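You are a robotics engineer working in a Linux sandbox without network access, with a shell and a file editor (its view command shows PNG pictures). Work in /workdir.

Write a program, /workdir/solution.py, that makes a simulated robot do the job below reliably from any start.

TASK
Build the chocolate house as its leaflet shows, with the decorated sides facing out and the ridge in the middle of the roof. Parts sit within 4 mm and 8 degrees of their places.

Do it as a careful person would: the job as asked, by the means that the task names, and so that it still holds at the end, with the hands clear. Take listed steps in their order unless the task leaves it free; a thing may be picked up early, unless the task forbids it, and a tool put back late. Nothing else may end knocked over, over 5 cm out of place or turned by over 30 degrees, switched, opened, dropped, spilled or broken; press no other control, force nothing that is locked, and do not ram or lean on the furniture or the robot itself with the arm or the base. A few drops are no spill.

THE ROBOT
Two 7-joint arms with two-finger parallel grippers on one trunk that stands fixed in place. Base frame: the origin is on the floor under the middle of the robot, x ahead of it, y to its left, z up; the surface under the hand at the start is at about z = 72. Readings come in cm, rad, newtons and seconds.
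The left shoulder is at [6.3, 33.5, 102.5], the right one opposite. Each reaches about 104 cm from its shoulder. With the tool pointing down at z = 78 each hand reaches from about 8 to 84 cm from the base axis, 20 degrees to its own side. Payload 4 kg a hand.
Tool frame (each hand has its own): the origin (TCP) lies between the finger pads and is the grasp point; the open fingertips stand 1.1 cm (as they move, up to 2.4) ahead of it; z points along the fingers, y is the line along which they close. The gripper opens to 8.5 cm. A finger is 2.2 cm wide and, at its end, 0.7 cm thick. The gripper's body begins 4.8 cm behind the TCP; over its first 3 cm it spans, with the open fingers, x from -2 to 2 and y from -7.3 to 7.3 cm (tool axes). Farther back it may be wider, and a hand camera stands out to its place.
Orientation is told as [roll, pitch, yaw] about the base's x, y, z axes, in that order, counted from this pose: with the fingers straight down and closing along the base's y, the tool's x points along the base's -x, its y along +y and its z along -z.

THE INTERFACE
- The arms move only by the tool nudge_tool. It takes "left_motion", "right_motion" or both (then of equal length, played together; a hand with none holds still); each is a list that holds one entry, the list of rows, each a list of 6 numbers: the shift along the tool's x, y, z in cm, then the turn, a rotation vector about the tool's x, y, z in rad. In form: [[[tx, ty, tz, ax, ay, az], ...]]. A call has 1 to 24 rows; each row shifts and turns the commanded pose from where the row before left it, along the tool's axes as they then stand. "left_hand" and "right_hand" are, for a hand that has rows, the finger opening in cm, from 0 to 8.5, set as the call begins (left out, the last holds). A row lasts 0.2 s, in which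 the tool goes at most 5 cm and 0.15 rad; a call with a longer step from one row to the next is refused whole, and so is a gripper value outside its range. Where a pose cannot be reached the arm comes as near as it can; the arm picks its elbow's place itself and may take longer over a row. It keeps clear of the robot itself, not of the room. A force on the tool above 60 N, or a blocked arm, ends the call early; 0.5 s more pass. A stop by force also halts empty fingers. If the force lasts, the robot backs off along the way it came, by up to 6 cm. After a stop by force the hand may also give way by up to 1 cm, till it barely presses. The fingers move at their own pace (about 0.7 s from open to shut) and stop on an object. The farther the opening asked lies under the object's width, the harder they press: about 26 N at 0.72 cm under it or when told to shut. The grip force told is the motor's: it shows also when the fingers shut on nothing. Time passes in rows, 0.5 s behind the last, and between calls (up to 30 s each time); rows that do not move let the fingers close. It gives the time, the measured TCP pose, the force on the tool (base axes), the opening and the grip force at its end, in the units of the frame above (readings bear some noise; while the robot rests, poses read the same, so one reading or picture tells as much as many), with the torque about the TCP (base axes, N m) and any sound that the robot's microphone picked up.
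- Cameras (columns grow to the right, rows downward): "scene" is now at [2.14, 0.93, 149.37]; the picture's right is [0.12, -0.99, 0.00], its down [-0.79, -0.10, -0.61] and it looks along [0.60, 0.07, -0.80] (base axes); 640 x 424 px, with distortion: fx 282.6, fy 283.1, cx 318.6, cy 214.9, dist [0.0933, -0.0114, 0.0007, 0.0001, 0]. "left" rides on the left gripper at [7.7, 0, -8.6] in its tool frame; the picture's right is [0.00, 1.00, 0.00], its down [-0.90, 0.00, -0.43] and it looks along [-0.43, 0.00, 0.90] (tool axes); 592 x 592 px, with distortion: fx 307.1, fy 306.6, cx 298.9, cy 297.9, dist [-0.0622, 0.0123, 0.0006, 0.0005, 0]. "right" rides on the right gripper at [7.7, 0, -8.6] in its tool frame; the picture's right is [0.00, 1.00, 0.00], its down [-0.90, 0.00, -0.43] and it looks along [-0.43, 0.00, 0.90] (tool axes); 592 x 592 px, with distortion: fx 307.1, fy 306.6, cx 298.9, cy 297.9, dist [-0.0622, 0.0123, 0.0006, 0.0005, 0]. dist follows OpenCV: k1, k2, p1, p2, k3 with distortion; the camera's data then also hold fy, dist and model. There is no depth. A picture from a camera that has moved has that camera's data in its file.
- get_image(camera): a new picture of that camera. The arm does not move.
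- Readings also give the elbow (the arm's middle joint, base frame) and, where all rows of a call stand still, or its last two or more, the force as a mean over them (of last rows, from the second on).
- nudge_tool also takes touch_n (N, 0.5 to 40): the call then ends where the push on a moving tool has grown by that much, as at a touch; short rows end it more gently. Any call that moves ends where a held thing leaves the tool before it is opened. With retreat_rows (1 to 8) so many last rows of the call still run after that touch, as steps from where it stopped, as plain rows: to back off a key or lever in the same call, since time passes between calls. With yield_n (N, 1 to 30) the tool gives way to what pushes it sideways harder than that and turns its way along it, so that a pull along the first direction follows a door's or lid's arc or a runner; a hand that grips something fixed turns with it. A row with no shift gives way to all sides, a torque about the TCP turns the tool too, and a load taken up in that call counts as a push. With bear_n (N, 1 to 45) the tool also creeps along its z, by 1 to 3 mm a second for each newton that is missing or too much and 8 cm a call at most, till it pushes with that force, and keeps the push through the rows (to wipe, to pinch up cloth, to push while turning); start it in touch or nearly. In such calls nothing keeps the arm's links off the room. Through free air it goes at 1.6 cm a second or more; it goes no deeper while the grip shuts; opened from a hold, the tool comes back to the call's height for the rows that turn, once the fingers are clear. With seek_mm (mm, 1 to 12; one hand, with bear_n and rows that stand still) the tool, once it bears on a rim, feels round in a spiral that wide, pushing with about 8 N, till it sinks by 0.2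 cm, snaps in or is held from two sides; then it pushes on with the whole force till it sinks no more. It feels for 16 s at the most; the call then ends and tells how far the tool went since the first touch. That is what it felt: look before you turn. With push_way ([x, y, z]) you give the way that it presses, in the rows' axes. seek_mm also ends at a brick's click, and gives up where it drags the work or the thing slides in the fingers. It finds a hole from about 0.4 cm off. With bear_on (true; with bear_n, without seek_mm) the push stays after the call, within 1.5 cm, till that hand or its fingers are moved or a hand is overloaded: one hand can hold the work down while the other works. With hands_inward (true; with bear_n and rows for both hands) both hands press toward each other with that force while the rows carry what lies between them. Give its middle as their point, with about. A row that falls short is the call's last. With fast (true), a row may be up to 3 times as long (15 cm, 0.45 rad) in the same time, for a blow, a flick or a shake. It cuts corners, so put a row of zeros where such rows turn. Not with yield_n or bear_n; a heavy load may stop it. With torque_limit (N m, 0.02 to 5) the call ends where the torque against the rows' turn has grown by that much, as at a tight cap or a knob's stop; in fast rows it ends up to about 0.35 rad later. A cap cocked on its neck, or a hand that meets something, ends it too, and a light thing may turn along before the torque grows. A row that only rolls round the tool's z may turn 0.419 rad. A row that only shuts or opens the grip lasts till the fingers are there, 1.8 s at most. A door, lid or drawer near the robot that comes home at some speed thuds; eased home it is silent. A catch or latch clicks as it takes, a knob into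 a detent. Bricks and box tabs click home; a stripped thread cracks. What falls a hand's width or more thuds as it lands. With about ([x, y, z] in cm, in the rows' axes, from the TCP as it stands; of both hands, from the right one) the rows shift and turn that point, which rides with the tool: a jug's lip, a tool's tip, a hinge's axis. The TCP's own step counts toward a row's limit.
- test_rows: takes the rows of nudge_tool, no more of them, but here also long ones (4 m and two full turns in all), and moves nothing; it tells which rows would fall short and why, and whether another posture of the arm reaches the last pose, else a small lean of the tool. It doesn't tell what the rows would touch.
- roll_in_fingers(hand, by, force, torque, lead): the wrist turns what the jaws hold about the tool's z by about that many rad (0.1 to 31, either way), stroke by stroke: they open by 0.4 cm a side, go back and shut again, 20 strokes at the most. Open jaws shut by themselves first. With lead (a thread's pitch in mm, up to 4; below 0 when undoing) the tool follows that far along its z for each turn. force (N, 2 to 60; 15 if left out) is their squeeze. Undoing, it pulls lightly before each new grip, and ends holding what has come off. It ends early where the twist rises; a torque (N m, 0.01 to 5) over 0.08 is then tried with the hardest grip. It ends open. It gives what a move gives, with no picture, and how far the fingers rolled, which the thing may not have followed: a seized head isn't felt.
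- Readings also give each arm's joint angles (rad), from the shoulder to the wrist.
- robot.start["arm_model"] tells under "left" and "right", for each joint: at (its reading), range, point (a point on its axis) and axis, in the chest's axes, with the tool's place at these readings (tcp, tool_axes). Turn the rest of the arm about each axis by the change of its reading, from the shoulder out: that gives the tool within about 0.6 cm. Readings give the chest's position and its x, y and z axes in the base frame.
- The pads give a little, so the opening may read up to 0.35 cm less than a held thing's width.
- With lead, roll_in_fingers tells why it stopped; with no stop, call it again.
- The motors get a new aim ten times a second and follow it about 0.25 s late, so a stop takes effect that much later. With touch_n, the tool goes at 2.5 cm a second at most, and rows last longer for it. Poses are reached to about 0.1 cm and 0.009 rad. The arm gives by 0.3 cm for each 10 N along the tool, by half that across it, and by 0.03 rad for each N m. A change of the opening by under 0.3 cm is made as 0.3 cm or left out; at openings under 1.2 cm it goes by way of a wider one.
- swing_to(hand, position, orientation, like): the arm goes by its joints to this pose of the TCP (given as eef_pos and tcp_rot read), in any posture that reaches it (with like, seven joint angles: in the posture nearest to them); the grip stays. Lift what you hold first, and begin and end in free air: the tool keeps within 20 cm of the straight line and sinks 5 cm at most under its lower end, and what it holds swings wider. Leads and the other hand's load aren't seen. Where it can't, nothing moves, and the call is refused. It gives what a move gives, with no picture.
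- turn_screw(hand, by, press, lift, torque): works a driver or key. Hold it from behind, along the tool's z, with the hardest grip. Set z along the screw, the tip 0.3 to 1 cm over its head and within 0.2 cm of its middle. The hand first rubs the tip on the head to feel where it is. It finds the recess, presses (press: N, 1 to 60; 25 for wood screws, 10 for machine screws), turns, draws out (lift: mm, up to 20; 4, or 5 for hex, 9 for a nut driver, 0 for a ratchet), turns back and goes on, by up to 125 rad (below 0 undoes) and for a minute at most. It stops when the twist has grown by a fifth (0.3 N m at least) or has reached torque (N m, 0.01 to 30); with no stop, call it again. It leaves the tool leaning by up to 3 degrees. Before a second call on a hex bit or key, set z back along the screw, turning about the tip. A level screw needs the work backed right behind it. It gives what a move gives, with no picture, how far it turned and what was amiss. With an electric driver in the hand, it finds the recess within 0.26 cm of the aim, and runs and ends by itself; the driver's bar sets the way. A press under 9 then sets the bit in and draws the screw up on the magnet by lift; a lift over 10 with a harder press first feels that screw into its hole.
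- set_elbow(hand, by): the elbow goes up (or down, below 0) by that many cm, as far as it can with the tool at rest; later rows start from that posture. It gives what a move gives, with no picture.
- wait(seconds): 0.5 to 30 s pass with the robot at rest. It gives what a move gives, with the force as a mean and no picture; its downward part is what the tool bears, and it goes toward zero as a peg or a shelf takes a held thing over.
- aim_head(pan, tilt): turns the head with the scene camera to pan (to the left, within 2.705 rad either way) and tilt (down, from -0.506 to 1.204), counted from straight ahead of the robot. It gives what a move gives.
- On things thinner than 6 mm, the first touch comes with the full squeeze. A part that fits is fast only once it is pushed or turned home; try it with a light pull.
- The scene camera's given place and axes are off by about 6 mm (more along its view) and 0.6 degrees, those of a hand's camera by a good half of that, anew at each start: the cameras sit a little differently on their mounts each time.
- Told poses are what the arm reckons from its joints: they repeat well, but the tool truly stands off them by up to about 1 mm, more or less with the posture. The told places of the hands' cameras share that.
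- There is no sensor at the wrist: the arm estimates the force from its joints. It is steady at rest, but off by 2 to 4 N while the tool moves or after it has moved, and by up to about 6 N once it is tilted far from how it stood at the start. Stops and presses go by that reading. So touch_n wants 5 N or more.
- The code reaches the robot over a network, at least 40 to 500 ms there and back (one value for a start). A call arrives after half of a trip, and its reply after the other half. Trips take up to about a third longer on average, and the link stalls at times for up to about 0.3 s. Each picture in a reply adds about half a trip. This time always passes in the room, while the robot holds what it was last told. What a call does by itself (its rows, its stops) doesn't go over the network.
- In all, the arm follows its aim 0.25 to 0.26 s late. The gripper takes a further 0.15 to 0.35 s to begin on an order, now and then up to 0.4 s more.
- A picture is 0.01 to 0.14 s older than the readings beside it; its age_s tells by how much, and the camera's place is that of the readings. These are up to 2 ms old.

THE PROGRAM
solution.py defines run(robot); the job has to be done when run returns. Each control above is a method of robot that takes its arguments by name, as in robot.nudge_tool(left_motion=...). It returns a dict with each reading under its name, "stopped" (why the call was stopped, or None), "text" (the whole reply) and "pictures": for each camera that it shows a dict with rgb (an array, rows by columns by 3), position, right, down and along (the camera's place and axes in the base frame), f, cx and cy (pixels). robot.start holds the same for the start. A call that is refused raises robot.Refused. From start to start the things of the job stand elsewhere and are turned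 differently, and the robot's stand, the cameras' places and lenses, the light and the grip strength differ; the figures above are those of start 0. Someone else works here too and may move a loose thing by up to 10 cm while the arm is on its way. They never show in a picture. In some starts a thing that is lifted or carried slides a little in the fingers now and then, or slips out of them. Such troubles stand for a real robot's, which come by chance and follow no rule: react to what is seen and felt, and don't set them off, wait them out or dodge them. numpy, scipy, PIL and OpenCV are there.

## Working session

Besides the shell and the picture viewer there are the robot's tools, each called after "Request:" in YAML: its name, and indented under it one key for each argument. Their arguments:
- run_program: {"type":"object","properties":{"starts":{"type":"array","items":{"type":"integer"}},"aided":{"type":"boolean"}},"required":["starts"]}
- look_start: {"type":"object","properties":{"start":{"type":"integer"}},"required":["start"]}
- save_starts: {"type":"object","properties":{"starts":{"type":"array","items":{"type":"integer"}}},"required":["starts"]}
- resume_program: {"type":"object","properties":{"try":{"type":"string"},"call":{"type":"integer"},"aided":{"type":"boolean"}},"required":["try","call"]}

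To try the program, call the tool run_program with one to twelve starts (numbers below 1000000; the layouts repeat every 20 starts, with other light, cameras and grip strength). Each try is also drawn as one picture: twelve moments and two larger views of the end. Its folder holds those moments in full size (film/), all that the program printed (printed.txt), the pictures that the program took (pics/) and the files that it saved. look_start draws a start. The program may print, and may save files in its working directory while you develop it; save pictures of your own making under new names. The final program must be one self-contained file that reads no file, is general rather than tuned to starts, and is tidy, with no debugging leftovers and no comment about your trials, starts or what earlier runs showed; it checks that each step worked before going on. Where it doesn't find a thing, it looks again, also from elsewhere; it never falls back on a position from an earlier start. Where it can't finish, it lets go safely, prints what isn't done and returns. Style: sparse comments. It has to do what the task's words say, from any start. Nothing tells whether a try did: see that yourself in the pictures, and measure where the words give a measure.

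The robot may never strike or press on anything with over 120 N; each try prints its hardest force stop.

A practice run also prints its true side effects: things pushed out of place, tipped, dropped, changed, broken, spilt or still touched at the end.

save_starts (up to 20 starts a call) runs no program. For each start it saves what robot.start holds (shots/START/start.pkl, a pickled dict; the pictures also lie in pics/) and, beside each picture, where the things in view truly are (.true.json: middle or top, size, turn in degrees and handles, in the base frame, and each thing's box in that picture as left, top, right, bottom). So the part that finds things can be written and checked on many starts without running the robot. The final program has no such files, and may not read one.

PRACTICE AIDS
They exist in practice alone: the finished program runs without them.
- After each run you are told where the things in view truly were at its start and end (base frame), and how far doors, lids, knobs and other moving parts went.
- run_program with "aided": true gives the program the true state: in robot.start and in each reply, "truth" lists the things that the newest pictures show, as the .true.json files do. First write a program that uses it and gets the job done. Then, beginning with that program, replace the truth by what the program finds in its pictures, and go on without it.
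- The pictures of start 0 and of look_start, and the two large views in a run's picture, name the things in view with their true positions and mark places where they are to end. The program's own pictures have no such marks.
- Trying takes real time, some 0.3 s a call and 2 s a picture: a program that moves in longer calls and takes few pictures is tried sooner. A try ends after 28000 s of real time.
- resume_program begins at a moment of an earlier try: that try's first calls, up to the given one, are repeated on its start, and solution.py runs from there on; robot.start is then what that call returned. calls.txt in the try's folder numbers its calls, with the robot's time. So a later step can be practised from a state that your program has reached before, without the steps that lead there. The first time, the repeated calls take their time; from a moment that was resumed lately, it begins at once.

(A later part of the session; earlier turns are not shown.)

```bash
cd /workdir && sed -n 1,290p src/e_build.py
```

```text
# ---------------------------------------------------------------- getting about

class Robot:
    """The two arms and the things that they know of."""

    def __init__(self, robot):
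        self.robot = robot
        self.arms = left, right = Arm(robot, "left"), Arm(robot, "right")
        left.other, right.other = right, left
        self.things = []
        for name in ("base", "roof holder", "wall holder", "leaflet", "ridge"):
            thing = Thing(name, spot(55, 0, z=TABLE_Z), berth=1.5 * (name == "leaflet"))
            thing.lost = True
            self.things += [thing] + [Thing(part, spot(x, y), thing) for part, x, y in STOCK.get(name, [])]
        self.base = self.things[0]

    def room(self):
        return [t for t in self.things if not t.lost and not t.root.lost]

    def scene(self):
        return self.room() + [t for arm in self.arms for t in (arm.hand, *arm.links)]

    def obstacles(self, arm, with_other=True):
        return [t for t in self.room() if t is not arm.held] + [arm.other.hand, *arm.other.links] * with_other

    def travel(self, arm, goal, q, opening=None):
        way = route(arm, goal, q, self.obstacles(arm), opening)
        for mover in (arm.other, arm, arm.other):
            if way is None and self.park(mover):
                way = route(arm, goal, q, self.obstacles(arm), opening)
        if way is None:
            raise Trouble(f"there is no clear way for the {arm.side} arm")
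        poses, joints = way
        if not near(arm.pose, poses[0], 0.5, 2) and not arm.move(poses[0], step=2.0):
            raise Trouble(f"the {arm.side} arm met something")
        if not arm.move(poses[1:], opening=opening):
            raise Trouble(f"the {arm.side} arm met something")
        if not near(arm.pose, poses[-1], 0.8, 3) or (not arm.held and abs(arm.joints - joints).max() > 0.6):
            arm.swing(poses[-1], joints)
        if not near(arm.pose, poses[-1], 0.8, 3):
            raise Trouble(f"the {arm.side} arm fell short")
        if not near(poses[-1], goal, 0.1, 1):
            self.creep(arm, goal)

    def approach(self, arm, T, q, opening=None, height=0.0):
        """Travels to free air near the pose."""
        others = self.obstacles(arm, arm.other.held is not None)
        for goal, joints in exits(arm, T, arm.solve(T, q)[0][0], others, 2.5, opening, height):
            return self.travel(arm, goal, joints, opening)
        raise Trouble(f"the {arm.side} hand cannot get to its work")

    def creep(self, arm, poses):
        start = arm.pose
        if not arm.move(poses, step=0.5, touch_n=9):
            arm.move(between(arm.pose, start, int(apart(arm.pose, start)[0] / 2) + 1)[0], step=0.5)
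            raise Trouble(f"the {arm.side} hand touched something")

    def park(self, arm):
        """Takes the arm out to its side, with a part no farther than the table goes; returns whether it moved."""
        goal, q = arm.parked, arm.PARKED
        if arm.held:
            goal = frame(arm.pose[:3, :3], (self.base.middle[0] - 8, self.base.middle[1] + 18 * arm.outward, TABLE_Z + 22))
            q = arm.solve(goal, arm.joints)[0][0]
        way = None if near(arm.pose, goal, 3, 10) else route(arm, goal, q, self.obstacles(arm))
        return way is not None and arm.move(way[0][0], step=2.0) and arm.move(way[0][1:])

    def clear_view(self):
        for arm in self.arms + self.arms[:1]:
            if not arm.held:
                self.park(arm)

    def watch(self, arm, ghost, merit, elevations, keep_off=(), aside=-99):
        """Brings the arm's camera to where it would see most of the ghost, weighing directions by their merit.
        Its wrist stays so far to its own side. Returns whether there was such a place."""
        target = apply(ghost.pose, ghost.shape.centre * (1, 1, 0.5))
        obstacles = self.obstacles(arm) + list(keep_off)
        scene = [t for t in self.obstacles(arm.other, False) if not near(t.pose, ghost.pose, 0.1, 1)] + [*keep_off[:1], ghost]

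        def worth(T, q, cost):
            way = apply(T, arm.camera[:3, 3]) - target
            return merit(unit(way)) / norm(way) / (1 + 0.15 * cost + 0.05 * norm(q - arm.joints))

        def seen(T):
            camera = copy(arm.lens)
            camera.told = T @ arm.camera
            return 5 + len(Edges(camera, [ghost], scene + [Thing("hand", T, shape=gripper(8.5))]).pixels)

        def free(T, q, _):
            bodies = arm.bodies(T, q, 8.5)
            return ((apply(T, -20 * Z) - target)[1] * arm.outward > aside
                    and clearance(bodies, [], 10) >= 10 and clearance(bodies, obstacles, 4) >= 4)

        views = sorted(viewpoints(arm, target, (27, 34, 41), elevations), key=lambda view: -worth(*view))
        views = [(arm.pose, arm.joints, -1)] * (arm.width > 8) + views
        best = [(seen(T) * worth(T, q, cost), T, q) for T, q, cost in islice((v for v in views if free(*v)), 60)]
        for _, T, q in sorted(best, key=lambda b: -b[0])[:6]:
            if T is not arm.pose and route(arm, T, q, self.obstacles(arm), 8.5):
                self.travel(arm, T, q, 8.5)
            if near(arm.pose, T, 1, 4):
                return True
        return False


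# ---------------------------------------------------------------- finding and measuring

def level(node):
    """Puts a board's model flat on the table."""
    T = node.local
    node.local = spot(T[0, 3], T[1, 3], np.degrees(np.arctan2(T[1, 0], T[0, 0])),
                      TABLE_Z - (node.shape.low[2] if node.shape else 0))


class Surveyor(Robot):
    """Keeps the models of the things where the things are."""

    def __init__(self, robot):
        super().__init__(robot)
        self.head = Thing("mount", np.eye(4))
        self.seen = set()

    def overview(self, pan=0.05):
        self.robot.aim_head(pan=pan, tilt=0.92)
        return Picture(self.robot.get_image(camera="scene")["pictures"]["scene"], self.head)

    def locate(self, thing, pictures, reach):
        """Searches the pictures for a thing within reach of where it was, and puts its model at the likeliest pose.
        Returns the share of its edges that show there."""
        group = [t for t in self.things if t.rides_on(thing) and (t is thing or not t.lost)]
        scene = [t for t in self.scene() if t not in group]
        boards = [t for t in scene if t.name in ("base", *STOCK)]
        part, was = thing.name in PINCHES, thing.pose
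        dropped = part and thing in self.seen
        step = 1.2 if part else 2.5
        places = thing.middle[:2] + list(product(np.arange(-(reach // step), reach // step + 1) * step, repeat=2))
        places = np.c_[places, np.full(len(places), TABLE_Z)]
        for board in boards * dropped:
            places[(abs(apply(inv(board.pose), places)) < board.shape.high)[:, :2].all(1), 2] = board.pose[2, 3]
        moves = np.tile(np.eye(4), (len(places), 1, 1))
        moves[:, :3, 3] = places
        groups = [moves @ turn("z", yaw) @ T for T in lying(thing.name)[:3 if dropped else 1] for yaw in range(0, 360, 15)]
        sway = spread((0.6, 0.6, 0.5), (9, 9, 6)) if dropped else spread((step / 2, step / 2, 0), (0, 0, 6))
        found = scan([Colours(p, scene) for p in pictures], [(t.shape, inv(was) @ t.pose) for t in group],
                     groups + [was[None]] * dropped, sway)
        best = 0, 0, was
        for score, T in [f for f in found[:5] if f[0] > max(0, 0.6 * found[0][0])]:
            self.place(thing, T)
            free = {thing: spread(0.4, 5)} if dropped else {thing.root: spread((0.5, 0.5, 0), (0, 0, 2))}
            edges = share(fit(pictures, group, scene + group, free, list(free)))
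            best = max(best, (score * edges ** 2, edges, thing.pose), key=lambda b: b[0])
        self.place(thing, best[2])
        return best[1]

    def place(self, thing, pose):
        if thing.name in PINCHES:
            thing.set_down(pose)
        else:
            thing.local = pose

    def find(self, thing):
        """Looks for a lost thing with the head, then with a hand from one side after another.
        A part that has fallen must show in two pictures of a hand."""
        fallen = thing.name in PINCHES and thing in self.seen
        was, pictures = thing.pose, []
        self.clear_view()
        for attempt in range(8):
            if attempt in (0, 4):
                self.place(thing, was)
                edges = self.locate(thing, [self.overview(0.05 - 0.05 * attempt)], 28 if thing in self.seen and not attempt else 48)
            else:
                pictures = pictures[-1:] + self.look_at(thing, pictures[-2:])
                edges = self.locate(thing, pictures, 7 if edges > 0.5 else 22) if pictures else 0
            if edges > 0.6 and (not fallen or (len(pictures) == 2 and attempt != 4)):
                thing.lost = False
                self.seen.update(t for t in self.things if t.rides_on(thing))
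                return self.settle(thing, pictures) if fallen else None
            if edges < 0.4:
                self.place(thing, was)
        self.place(thing, was)
        raise Stuck(f"the {thing.name} is not to be found")

    def look_at(self, thing, earlier):
        """A picture of the thing by the nearer free hand, from another side than the earlier ones."""
        def merit(direction):
            fresh = min([norm(direction - unit(p.pose[:3, 3] - thing.middle)) for p in earlier] + [0.8])
            return fresh ** 2 * (1.5 - (thing.name == "tree") * direction @ thing.pose[:3, 2])

        for arm in sorted(self.arms, key=lambda arm: abs(arm.points[1, 1] - thing.middle[1])):
            if not arm.held and self.watch(arm, Thing(thing.name, thing.pose), merit, (45, 60, 75)):
                return [arm.picture()]
        return []

    def settle(self, part, pictures):
        """Refines the pose of a fallen part: a tree by the corners of its trunk, a plate by what it lies on."""
        start, best = part.pose, (-1, None)
        for spin in range(0, 90, 15) if part.name == "tree" else [0]:
            part.set_down(start @ turn("z", spin))
            hits = fit(pictures, [part], self.scene(), {part: spread(0.2, (3, 3, 6))})[part][0]
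            best = max(best, (hits, part.pose), key=lambda b: b[0])
        T = best[1]
        middle = apply(T, part.shape.centre)
        for rest, top in product(lying(part.name) * (part.name != "tree"),
                                 [TABLE_Z] + [t.pose[2, 3] for t in self.room() if t.name in ("base", *STOCK)]):
            flat = Thing("spot", T @ inv(rest))
            level(flat)
            flat = spot(*middle[:2], z=top) @ frame(flat.local[:3, :3]) @ rest
            others = [t for t in self.room() if t is not part]
            if near(flat, T, 0.5, 5) and clearance([(part.shape, raised(flat, 0.1))], others, 0.1) > 0.02:
                T = flat
        part.set_down(T)

    def measure(self, pictures, board, reach):
        """Fits the board with all on it, as the first picture's arm reckons; raises Trouble if it has moved."""
        things = [t for t in self.room() if t.rides_on(board)]
        level(board)
        was = board.local
        free = {board: spread((reach, reach, 0.12), (0.25, 0.25, 4 * reach)),
                **{p.slack: spread(0.15, 0.25) for p in pictures[1:]}}
        edges = share(fit(pictures, things, self.scene(), free, [board] * (reach > 0.3)))
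        if edges < 0.68 and board.shape:
            fitted, board.local = board.local, was
            again = self.locate(board, pictures, 13)
            if again < edges + 0.1:
                board.local = fitted
            edges = max(edges, again)
        if edges < 0.5:
            board.local, (board if board.shape else things[0]).lost = was, True
            raise Trouble(f"the {things[0].name} is not where it was")
        if not near(board.local, was, 2.2, 8):
            raise Trouble(f"the {things[0].name} has moved")

    def review(self):
        """Checks with the head whether anything stands elsewhere now."""
        self.clear_view()
        picture = self.overview()
        for root in {t.root: None for t in self.room() if t.root.name != "hand"}:
            things, was = [t for t in self.room() if t.rides_on(root)], root.local
            found = fit([picture], things, self.scene(), {root: spread((0.7, 0.7, 0), (0, 0, 2))}, [root])
            if share(found) < 0.55:
                root.local = was
                (root if root.shape else things[0]).lost = sum(total for _, total in found.values()) > 40

    def calibrate(self, arm):
        """Finds how the hand's camera sits on its mount, from pictures of the base with the wrist rolled."""
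        centre = self.base.pose[:3, 3]
        ahead = unit(unit((centre - arm.points[1]) * (1, 1, 0)) * 0.4 - Z)
        across = unit(np.cross(ahead, Z))
        T = frame(np.array([np.cross(across, ahead), across, ahead]).T, centre - 19 * ahead)
        T = min((T, T @ turn("z", 180)), key=lambda T: abs(arm.solve(T)[0][0, 6]))
        pictures, seen_from = [], []
        for roll in (-75, 0, 75):
            goal = T @ turn("z", roll)
            self.travel(arm, goal, arm.solve(goal)[0][0], 8.5)
            pictures.append(arm.picture())
            if len(pictures) == 1:
                self.locate(self.base, pictures, 6)
            self.measure(pictures[-1:], self.base, 0.6)
            seen_from.append(inv(self.base.pose) @ pictures[-1].pose)
        spreads = np.r_[spread(0.4, 0.5), spread((2, 2, 0.06), (0.3, 0.3, 5))]
        level(self.base)

        def errors(x):
            mount, base = twist(x[:6] * spreads[:6]), self.base.pose @ twist(x[6:] * spreads[6:])
            return np.concatenate([x] + [untwist(inv(p.told @ mount) @ base @ S) / spread(0.04, 0.1)
                                         for p, S in zip(pictures, seen_from)])

        result = least_squares(errors, np.zeros(12))
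        if abs(result.fun).max() > 7:
            raise Trouble(f"the pictures of the {arm.side} hand disagree")
        arm.mount.local = twist(result.x[:6] * spreads[:6])
        self.base.local = self.base.local @ twist(result.x[6:] * spreads[6:])
        arm.calibrated = True
        self.park(arm)

    def calibrate_head(self):
        """Corrects the head camera's pose by the base, which the hands have measured, and the other things with it."""
        picture = self.overview()
        before = picture.pose
        if share(fit([picture], [self.base], self.scene(), {self.head: spread(0.6, 0.7)}, [self.head])) < 0.6:
            self.head.local = np.eye(4)
        correction = picture.pose @ inv(before)
        for root in {t.root for t in self.room()} - {self.base}:
            root.local = correction @ root.local
            level(root)

    def check_hold(self, arm, pictures):
        """Measures how the part lies in the fingers; returns whether it has slid."""
        pads = arm.held.parent
        was = pads.local
        close, *wide = (spread((by, 0.05, by), (0.4, degrees, 0.4)) for by, degrees in ((0.07, 0.8), (0.3, 2), (0.7, 7), (0.5, 25)))
```

```bash
cd /workdir && sed -n 290,560p src/e_build.py; cat src/z_dev.py
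```

```text
        close, *wide = (spread((by, 0.05, by), (0.4, degrees, 0.4)) for by, degrees in ((0.07, 0.8), (0.3, 2), (0.7, 7), (0.5, 25)))
        if refit(pictures, arm.held, pads, self.scene(), close, wide) < 0.35:
            pads.local = was
        return not near(was, pads.local, 0.3, 3)


# ---------------------------------------------------------------- building

def sits(part, rest):
    """Whether the part is as near to the pose as the task asks. A tree's spin doesn't show."""
    T = part.pose
    if part.name == "tree":
        return norm(part.middle - apply(rest, part.shape.centre)) < 0.4 and T[:3, 2] @ rest[:3, 2] > np.cos(np.radians(7))
    return near(T @ shift(*part.shape.centre), rest @ shift(*part.shape.centre), 0.4, 5.5)


class Builder(Surveyor):
    # Offsets (along, across, degrees) at which a part is offered to its slot. A tree can spin unseen in the fingers.
    OFFERS = [(0, 0, 0), (0.16, 0, 0), (-0.16, 0, 0), (0, 0.13, 0), (0, -0.13, 0), (0, 0, 0), (0.3, 0, 0), (-0.3, 0, 0)]
    SPINS = [(0, 0, a) for a in (0, 5, -5, 10, -10, 15, -15)]

    def __init__(self, robot):
        super().__init__(robot)
        self.built = {}

    def take(self, plan):
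        arm, part, grip = plan.arm, plan.part, plan.grip
        giver = arm.other if plan.meeting else None

        def tool():
            return part.pose @ turn("x", plan.lean) @ grip.pose

        def look(reach):
            if giver:
                self.check_hold(giver, [giver.picture(), arm.picture()])
            else:
                self.measure([arm.picture()], part.root, reach)

        if giver:
            self.travel(giver, *plan.meeting)
        elif (part.middle - arm.other.pose[:3, 3])[1] * arm.outward < 12:
            self.park(arm.other)
        opening = min(8.5, round(grip.opening + 0.25 * abs(plan.lean), 1))
        self.approach(arm, tool() @ grip.away, plan.pick_q, opening, 0 if giver else 8)
        if plan.seat and not giver:
            self.post_watcher(plan)
        look(0.6)
        arm.move(between(arm.pose, tool() @ grip.away, 2)[0], step=2.0)
        self.creep(arm, [tool() @ grip.away] + [tool()] * (not part.loose and not giver))
        if part.loose or giver:
            look(0.35)
            self.creep(arm, [tool() @ grip.away, tool()])
        else:
            look(0.25)
        if not near(arm.pose, tool(), 1.0, 5):
            raise Trouble(f"the {part.name} has moved")
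        if not near(arm.pose, tool(), 0.2, 1.2):
            arm.move(tool(), step=0.5)
        arm.set_fingers(0.0)
        if abs(arm.width - grip.width) > 0.35:
            self.release(arm, grip)
            part.lost = not giver
            raise Trouble(f"the fingers missed the {part.name}")
        up = Z if part.loose else part.pose[:3, 2] - np.radians(plan.lean) * part.pose[:3, 1]
        part.local = part.local @ turn("x", plan.lean)
        if giver:
            giver.let_go()
        self.clasp(arm, part, grip)
        if giver:
            self.release(giver, giver.grip)
        else:
            arm.move(shift(*1.5 * up) @ arm.pose, step=0.6)

    def clasp(self, arm, part, grip):
        """The part rides with the hand from now on, squared by the pads."""
        pads = Thing("pads", shift(z=fingertip(grip.width) - 1.2), arm.hand)
        ideal = inv(grip.pose)
        off = untwist(inv(pads.pose) @ part.pose @ inv(ideal) @ pads.local) * (1, 0, 1, 0, 1, 0)
        part.parent, part.local = pads, twist(off) @ inv(pads.local) @ ideal
        arm.held, arm.grip = part, grip

    def release(self, arm, grip):
        if arm.held:
            arm.let_go()
        arm.set_fingers(grip.opening)
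        arm.move(arm.pose @ grip.away, step=0.6)

    def post_watcher(self, plan):
        """Brings the other hand's camera to where it will see the part over its seat."""
        arm = plan.arm
        end = plan.seat.hover @ (inv(arm.load[1]) if arm.held else plan.grip.pose)
        poses, joints = sweep(arm, arm.pose, arm.joints, raised(end, 6), plan.put_q)
        keep_off = [ghost for T, q in [(end, plan.put_q), *zip(poses[::-5], joints[::-5])]
                    for ghost in ghosts(arm.bodies(T, q, plan.grip.opening))]
        plan.watched = self.watch(arm.other, Thing(plan.part.name, plan.seat.hover),
                                  lambda direction: 0.1 + min(0.7, abs(direction @ end[:3, 1])), (25, 36, 47), keep_off, 14)
        if not plan.watched:
            self.park(arm.other)

    def put(self, plan):
        arm, part, seat = plan.arm, plan.part, plan.seat

        def tool(pose):
            return pose @ inv(part.pose) @ arm.pose

        def look(reach):
            pictures = [arm.picture(), arm.other.picture() if plan.watched else self.overview()]
            self.measure(pictures, seat.board, reach)
            if arm.held and self.check_hold(arm, pictures) and Plan(arm, part, [seat], self.room()).cost == np.inf:
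                raise Trouble(f"the {part.name} has slid in the fingers")
            return pictures

        def home():
            sunk = apply(part.pose, part.shape.centre)[2] - apply(seat.pose, part.shape.centre)[2] < 0.35
            return sunk and (part.name == "tree" or near(part.pose, seat.pose, 0.6, 4.5))

        self.approach(arm, tool(seat.entry), plan.put_q, height=2.5)
        if not plan.watched:
            self.post_watcher(plan)
        look(0.6)
        self.creep(arm, [tool(seat.entry), tool(seat.hover)])
        for x, y, yaw in self.SPINS * (part.name == "tree") + self.OFFERS:
            for _ in range(3):
                look(0.25)
                close = near(part.pose, seat.hover, 0.3, 1.5)
                arm.move(tool(seat.hover @ spot(x, y, yaw)), step=0.5)
                if close:
                    break
            above = arm.pose
            arm.move(tool(raised(seat.pose, 0.0 if seat.slotted else 0.08) @ spot(x, y, yaw)), step=0.2, touch_n=6)
            # A part that meets the slot's rim can give way in the fingers without being felt.
            if home() and look(0.25) and home():
                break
            arm.move(above, step=0.5)
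        else:
            raise Trouble(f"the {part.name} does not go in")
        self.release(arm, arm.grip)
        part.parent, part.local = seat.board, seat.rest
        if seat.place is not None:
            self.built[seat.place] = part
        self.check_seated([part], look(0.25))

    def check_seated(self, parts, pictures):
        for part in parts:
            rest, local = part.pose, part.local
            agrees = refit(pictures, part, part, self.scene(), spread(0.06, 1), [spread(0.25, 3), spread(0.5, 8)])
            if agrees > 0.35 and sits(part, rest):
                part.local = local
            else:
                self.built = {place: t for place, t in self.built.items() if t is not part}
                part.set_down(part.pose if agrees > 0.5 else rest)
                part.lost = True
        if any(part.lost for part in parts):
            raise Trouble(f"the {next(part.name for part in parts if part.lost)} does not sit right")

    def adopt(self, part):
        """Counts a part that has been found anew as built if it sits in its place."""
        for place in self.open_places():
            for seat in seats(self.base, place) if PLACES[place][0] == part.name else []:
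                if part.loose and sits(part, self.base.pose @ seat.rest):
                    part.parent, part.local, self.built[place] = self.base, seat.rest, part

    def best_plan(self, arms, part, choices):
        return min((Plan(arm, part, choices, self.room()) for arm in arms), key=lambda plan: plan.cost)

    def plan_for(self, arms, part, choices):
        """The best plan to get the part to one of the seats, if need be by way of a holder's slot."""
        plan = self.best_plan(arms, part, choices)
        if plan.cost < 8:
            return plan
        others = [t for t in self.room() if t is not part]
        stages = spare_seats(part, self.room())
        for seat in stages:
            seat.cost += min(Plan(arm, Thing(part.name, seat.rest, seat.board), choices, others).cost for arm in self.arms)
        return self.best_plan(arms, part, choices + [seat for seat in stages if seat.cost < np.inf])

    def choose(self, places):
        """The plan for the next part of a step. A part that is held or has fallen goes first."""
        parts = [t for t in self.room() if t.name == PLACES[places[0]][0] and t not in self.built.values()]
        choices = [seat for place in places for seat in seats(self.base, place)]
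        for arm in self.arms:
            if arm.held:
                plan = self.plan_for([arm], arm.held, choices)
                return plan if plan.cost < 25 else self.plan_for([arm.other], arm.held, choices)
        for part in parts:
            if part.loose:
                plan = self.plan_for(self.arms, part, choices)
                return plan if plan.cost < 25 else self.best_plan(self.arms, part, [])
        plans = {(i, k): self.best_plan(self.arms, part, seats(self.base, place))
                 for i, part in enumerate(parts) for k, place in enumerate(places)}

        def total(key):
            rest = plans.get((1 - key[0], 1 - key[1]))
            return plans[key].cost + (0.9 * min(rest.cost, 50) if rest else 0)

        plan = plans[min(plans, key=total)]
        return plan if plan.cost < np.inf else min((self.plan_for(self.arms, t, choices) for t in parts), key=lambda p: p.cost)

    def open_places(self):
        return [place for place in range(len(PLACES)) if place not in self.built]

    def advance(self):
        """Does the next thing that is needed; returns whether the house is finished."""
        for thing in self.things:
            if thing.lost:
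                self.find(thing)
                self.adopt(thing)
        if not all(arm.calibrated for arm in self.arms):
            for arm in self.arms:
                if not arm.calibrated:
                    self.calibrate(arm)
            self.calibrate_head()
        places = self.open_places()
        if not places:
            return self.inspect()
        plan = self.choose([place for place in places if PLACES[place][0] == PLACES[places[0]][0]])
        if plan.cost == np.inf:
            raise Trouble(f"there is no grip for the {plan.part.name}")
        if not plan.arm.held:
            self.take(plan)
        if plan.seat:
            self.put(plan)
        return False

    def inspect(self):
        self.clear_view()
        pictures = self.look_at(self.base, [])
        pictures += self.look_at(self.base, pictures)
        if pictures:
            self.measure(pictures, self.base, 0.6)
            self.check_seated(list(self.built.values()), pictures)
        return True

    def build(self):
        tries, trouble = Counter(), None
        while True:
            stage = len(self.built)
            tries[stage] += 1
            if tries[stage] > 12:
                raise Stuck(trouble or "no try brought it further")
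            try:
                if trouble and tries[stage] % 3 == 0:
                    self.review()
                if self.advance():
                    return
            except Trouble as cause:
                trouble = cause

    def stand_down(self):
        """Lowers what a hand still holds till it rests, lets it go, and takes the hands away."""
        for arm in self.arms:
            with suppress(Trouble):
                if arm.held:
                    height = apply(arm.held.pose, arm.held.shape.corners)[:, 2].min() - TABLE_Z
                    arm.move(raised(arm.pose, -height), step=0.4, touch_n=6)
                    self.release(arm, arm.grip)
        self.clear_view()


def run(robot):
    builder = Builder(robot)
    try:
        builder.build()
    except Stuck as cause:
        missing = [PLACES[place][0] for place in builder.open_places()]
        print(f"Not finished: {cause}. Not in place: {', '.join(missing) or 'none that is known'}.")
    builder.stand_down()

# ---- DEV
import pickle as _pk, time as _tm, traceback as _tb, io as _io
np.set_printoptions(precision=2, suppress=True, linewidth=200)
_D = dict(npic=0, nfit=0, ncall=0, t=0, truth=None, b=None)
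_log = open("log.txt", "w")
def LOG(*a):
    print("[%d %.0fs]" % (_D["ncall"], _D["t"]), *a, file=_log, flush=True)
_CL = ("Shape", "Thing", "Picture", "Arm", "Builder", "Grip", "Seat", "Plan")
def _plain(o, memo):
    if id(o) in memo: return memo[id(o)]
    if isinstance(o, Shape):
        for n, s in SHAPES.items():
            if s is o: return ("@shape", n)
        if hasattr(o, "key"): return ("@gripper", o.key)
    if isinstance(o, _Robot): return None
    if type(o).__name__ in _CL:
        r = memo[id(o)] = {"@": type(o).__name__}
        for k, v in o.__dict__.items():
            r[k] = ("@rgb", o.idx) if k == "rgb" else None if k.startswith("_") else _plain(v, memo)
        return r
    if isinstance(o, dict): return {"@dict": [(_plain(k, memo), _plain(v, memo)) for k, v in o.items()]}
    if isinstance(o, set): return {"@set": [_plain(v, memo) for v in o]}
    if isinstance(o, (list, tuple)): return [_plain(v, memo) for v in o]
    return None if callable(o) else o
_snaps = open("snaps.pkl", "wb")
def SNAP(tag, **k):
    _D["nfit"] += 1
    _pk.dump((_D["nfit"], tag, _plain(dict(k, call=_D["ncall"]), {})), _snaps); _snaps.flush()
    return _D["nfit"]
_g0 = gripper
def gripper(o):
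    s = _g0(o); s.key = o; return s
_pi = Picture.__init__
def _pinit(self, data, *a):
    _pi(self, data, *a); self.idx = _D["npic"]
Picture.__init__ = _pinit
class _Robot:
    def __init__(s, r): s.r = r; s.start = r.start; s.Refused = r.Refused
    def __getattr__(s, n):
        def f(**k):
            try: o = getattr(s.r, n)(**k)
            except s.Refused as e:
                LOG("  REFUSED", n, e); raise
            _D["ncall"] += 1; _D["t"] = o.get("time", _D["t"])
            if n == "get_image":
                _D["npic"] += 1
                if "truth" in o: _D["truth"] = o["truth"]; SNAP("truth", idx=_D["npic"], truth=repr(o["truth"]))
            else:
                for arm in _D["b"].arms:
                    h = arm.side
                    if h + "_motion" in k or k.get("hand") == h:
                        e = ""
                        if h + "_motion" in k:
                            T = arm.pose
                            for r in k[h + "_motion"][0]: T = T @ twist(r)
                            R = Rot.from_euler("xyz", o[h + "_tcp_rot"]).as_matrix() @ DOWN
                            e = "d %s err %s %.1f" % (T[:3, 3] - arm.pose[:3, 3], o[h + "_eef_pos"] - T[:3, 3], apart(T, frame(R))[1])
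                        snd = [l for l in o.get("text", "").split("\n") if "sound" in l or "heard" in l]
                        LOG("   ", n[:5], h[0], len(k[h + "_motion"][0]) if h + "_motion" in k else "", np.array(o[h + "_eef_pos"]), e, "q", np.array(o[h + "_joint angles"]), "w", o[h + "_width"], "F", o[h + "_ft_force"], (o["stopped"] or "")[:110], *snd)
            return o
        return f
def _wrap(cls, name, pre=None, post=None):
    f = getattr(cls, name) if cls else globals().get(name)
    def g(*a, **k):
        c = pre(*a, **k) if pre else None
        t = _tm.time()
        try: r = f(*a, **k)
        except (Trouble, Stuck) as e:
            if not getattr(e, "seen", 0): e.seen = 1; LOG("TROUBLE in", name, e); print("[%d] trouble in" % _D["ncall"], name + ":", e)
            raise
        if post: post(c, r, _tm.time() - t, *a, **k)
        return r
    setattr(cls, name, g) if cls else globals().__setitem__(name, g)
def _v(T):
    v = untwist(T); return "%s %s" % (v[:3], np.degrees(v[3:]).round(1))
def _truth(t):
    c = [x for x in _D["truth"] or [] if x["name"].endswith(t.name)]
    if not c: return ""
    x = min(c, key=lambda x: norm(x["centre"] - t.middle))
    return "TRUE off %s yaw %s/%.0f tilt %s/%.0f" % (t.middle - x["centre"], x["yaw"], np.degrees(np.arctan2(t.pose[1, 0], t.pose[0, 0])), x["tilt"], np.degrees(np.arccos(min(1, t.pose[2, 2]))))
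def _fit_pre(pictures, things, scene, free, search=None, reaches=(5, 3, 2, 2)):
    return SNAP("fit", pictures=pictures, things=things, scene=scene, free=free, search=search, reaches=reaches), {n: n.local for n in free}
def _fit_post(c, r, dt, pictures, things, scene, free, *a, **k):
    LOG(" fit#%d" % c[0], [p.idx for p in pictures], "%.2f" % share(r), " ".join("%s %d/%d" % (t.name[-5:], *r[t]) for t in things if r[t][1])[:80], "|", "; ".join(n.name[-6:] + " " + _v(inv(c[1][n]) @ n.local) for n in free))
_wrap(None, "fit", _fit_pre, _fit_post)
_wrap(Builder, "__init__", lambda s, r: _D.update(b=s))
_wrap(Builder, "take", lambda s, p, *a: LOG("TAKE#%d" % SNAP("take", b=s, plan=p), p.part.name, p.arm.side, "cost %.1f" % p.cost, "lean", p.lean, "meet" * bool(p.meeting), "at", p.part.pose[:3, 3], "grip", p.grip.pose[:3, 3], p.grip.pose[:3, 2], p.grip.pose[:3, 1], "q", p.pick_q, "->", p.put_q))
_wrap(Builder, "put", lambda s, p, *a: LOG("PUT#%d" % SNAP("put", b=s, plan=p), p.part.name, p.seat.board.name, p.seat.local[:3, 3], "q", p.put_q, "FACE %.2f" % abs(unit(apply(p.arm.other.pose, p.arm.other.camera[:3, 3]) - p.seat.hover[:3, 3]) @ (p.seat.hover @ inv(p.arm.load[1]))[:3, 1])), lambda c, r, dt, s, p: LOG("DONE", p.part.name, _truth(p.part)))
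_wrap(Builder, "post_watcher", None, lambda c, r, dt, s, p: LOG("POSTED", p.watched))
_wrap(Builder, "calibrate", None, lambda c, r, dt, s, arm: LOG("MOUNT", arm.side, _v(arm.mount.local)))
_wrap(Builder, "travel", lambda s, arm, goal, q, *a: LOG("  travel#%d" % SNAP("travel", b=s, arm=arm, goal=goal, q=q, a=a), arm.side, goal[:3, 3], "q", q))
_wrap(Builder, "watch", None, lambda c, r, dt, s, arm, *a: LOG("  watch %.1fs" % dt, r, (arm.pose @ arm.camera)[:3, 3]))
_wrap(Builder, "locate", lambda s, t, p, reach: SNAP("locate", b=s, thing=t, pictures=p, reach=reach), lambda c, r, dt, s, t, p, reach: LOG("LOCATE#%d %.1fs" % (c, dt), t.name, "%.2f" % r, t.middle, t.pose[:3, 1], _truth(t)))
_wrap(Builder, "find", None, lambda c, r, dt, s, t: LOG("FOUND", t.name, t.middle, t.pose[:3, 1], t.pose[:3, 2], _truth(t)))
def _hold_post(c, r, dt, s, arm, p):
    LOG(" HOLD#%d" % c[0], "SLID" * r, _v(inv(c[1]) @ arm.held.parent.local), _truth(arm.held))
    if r: print("[%d] slid" % _D["ncall"], arm.held.name, _v(inv(c[1]) @ arm.held.parent.local))
_wrap(Builder, "check_hold", lambda s, arm, p: (SNAP("hold", b=s, arm=arm, pictures=p), arm.held.parent.local), _hold_post)
_wrap(None, "refit", lambda p, part, node, *a: node.local, lambda c, r, dt, p, part, node, *a: LOG(" REFIT %.2f" % r, part.name, "seated" * (node is part), _v(inv(c) @ node.local), _truth(part)))
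_wrap(Builder, "check_seated", lambda s, parts, p: LOG("SEATED#%d" % SNAP("seated", b=s, parts=parts, pictures=p)))
_wrap(Builder, "choose", lambda s, p: SNAP("choose", b=s, places=p), lambda c, r, dt, s, p: LOG("CHOOSE#%d %.1fs" % (c, dt)))
_wrap(Builder, "advance"); _wrap(Builder, "review", lambda s: LOG("REVIEW")); _wrap(Builder, "build")
_run = run
def run(robot):
    t0 = _tm.time(); c0 = _tm.process_time()
    try: _run(_Robot(robot))
    except Exception:
        LOG(_tb.format_exc()); print(_tb.format_exc()[-600:])
    print("DEV built %d calls %d pics %d sim %.0fs real %.0fs cpu %.0fs" % (len(_D["b"].built), _D["ncall"], _D["npic"], _D["t"], _tm.time() - t0, _tm.process_time() - c0))
```

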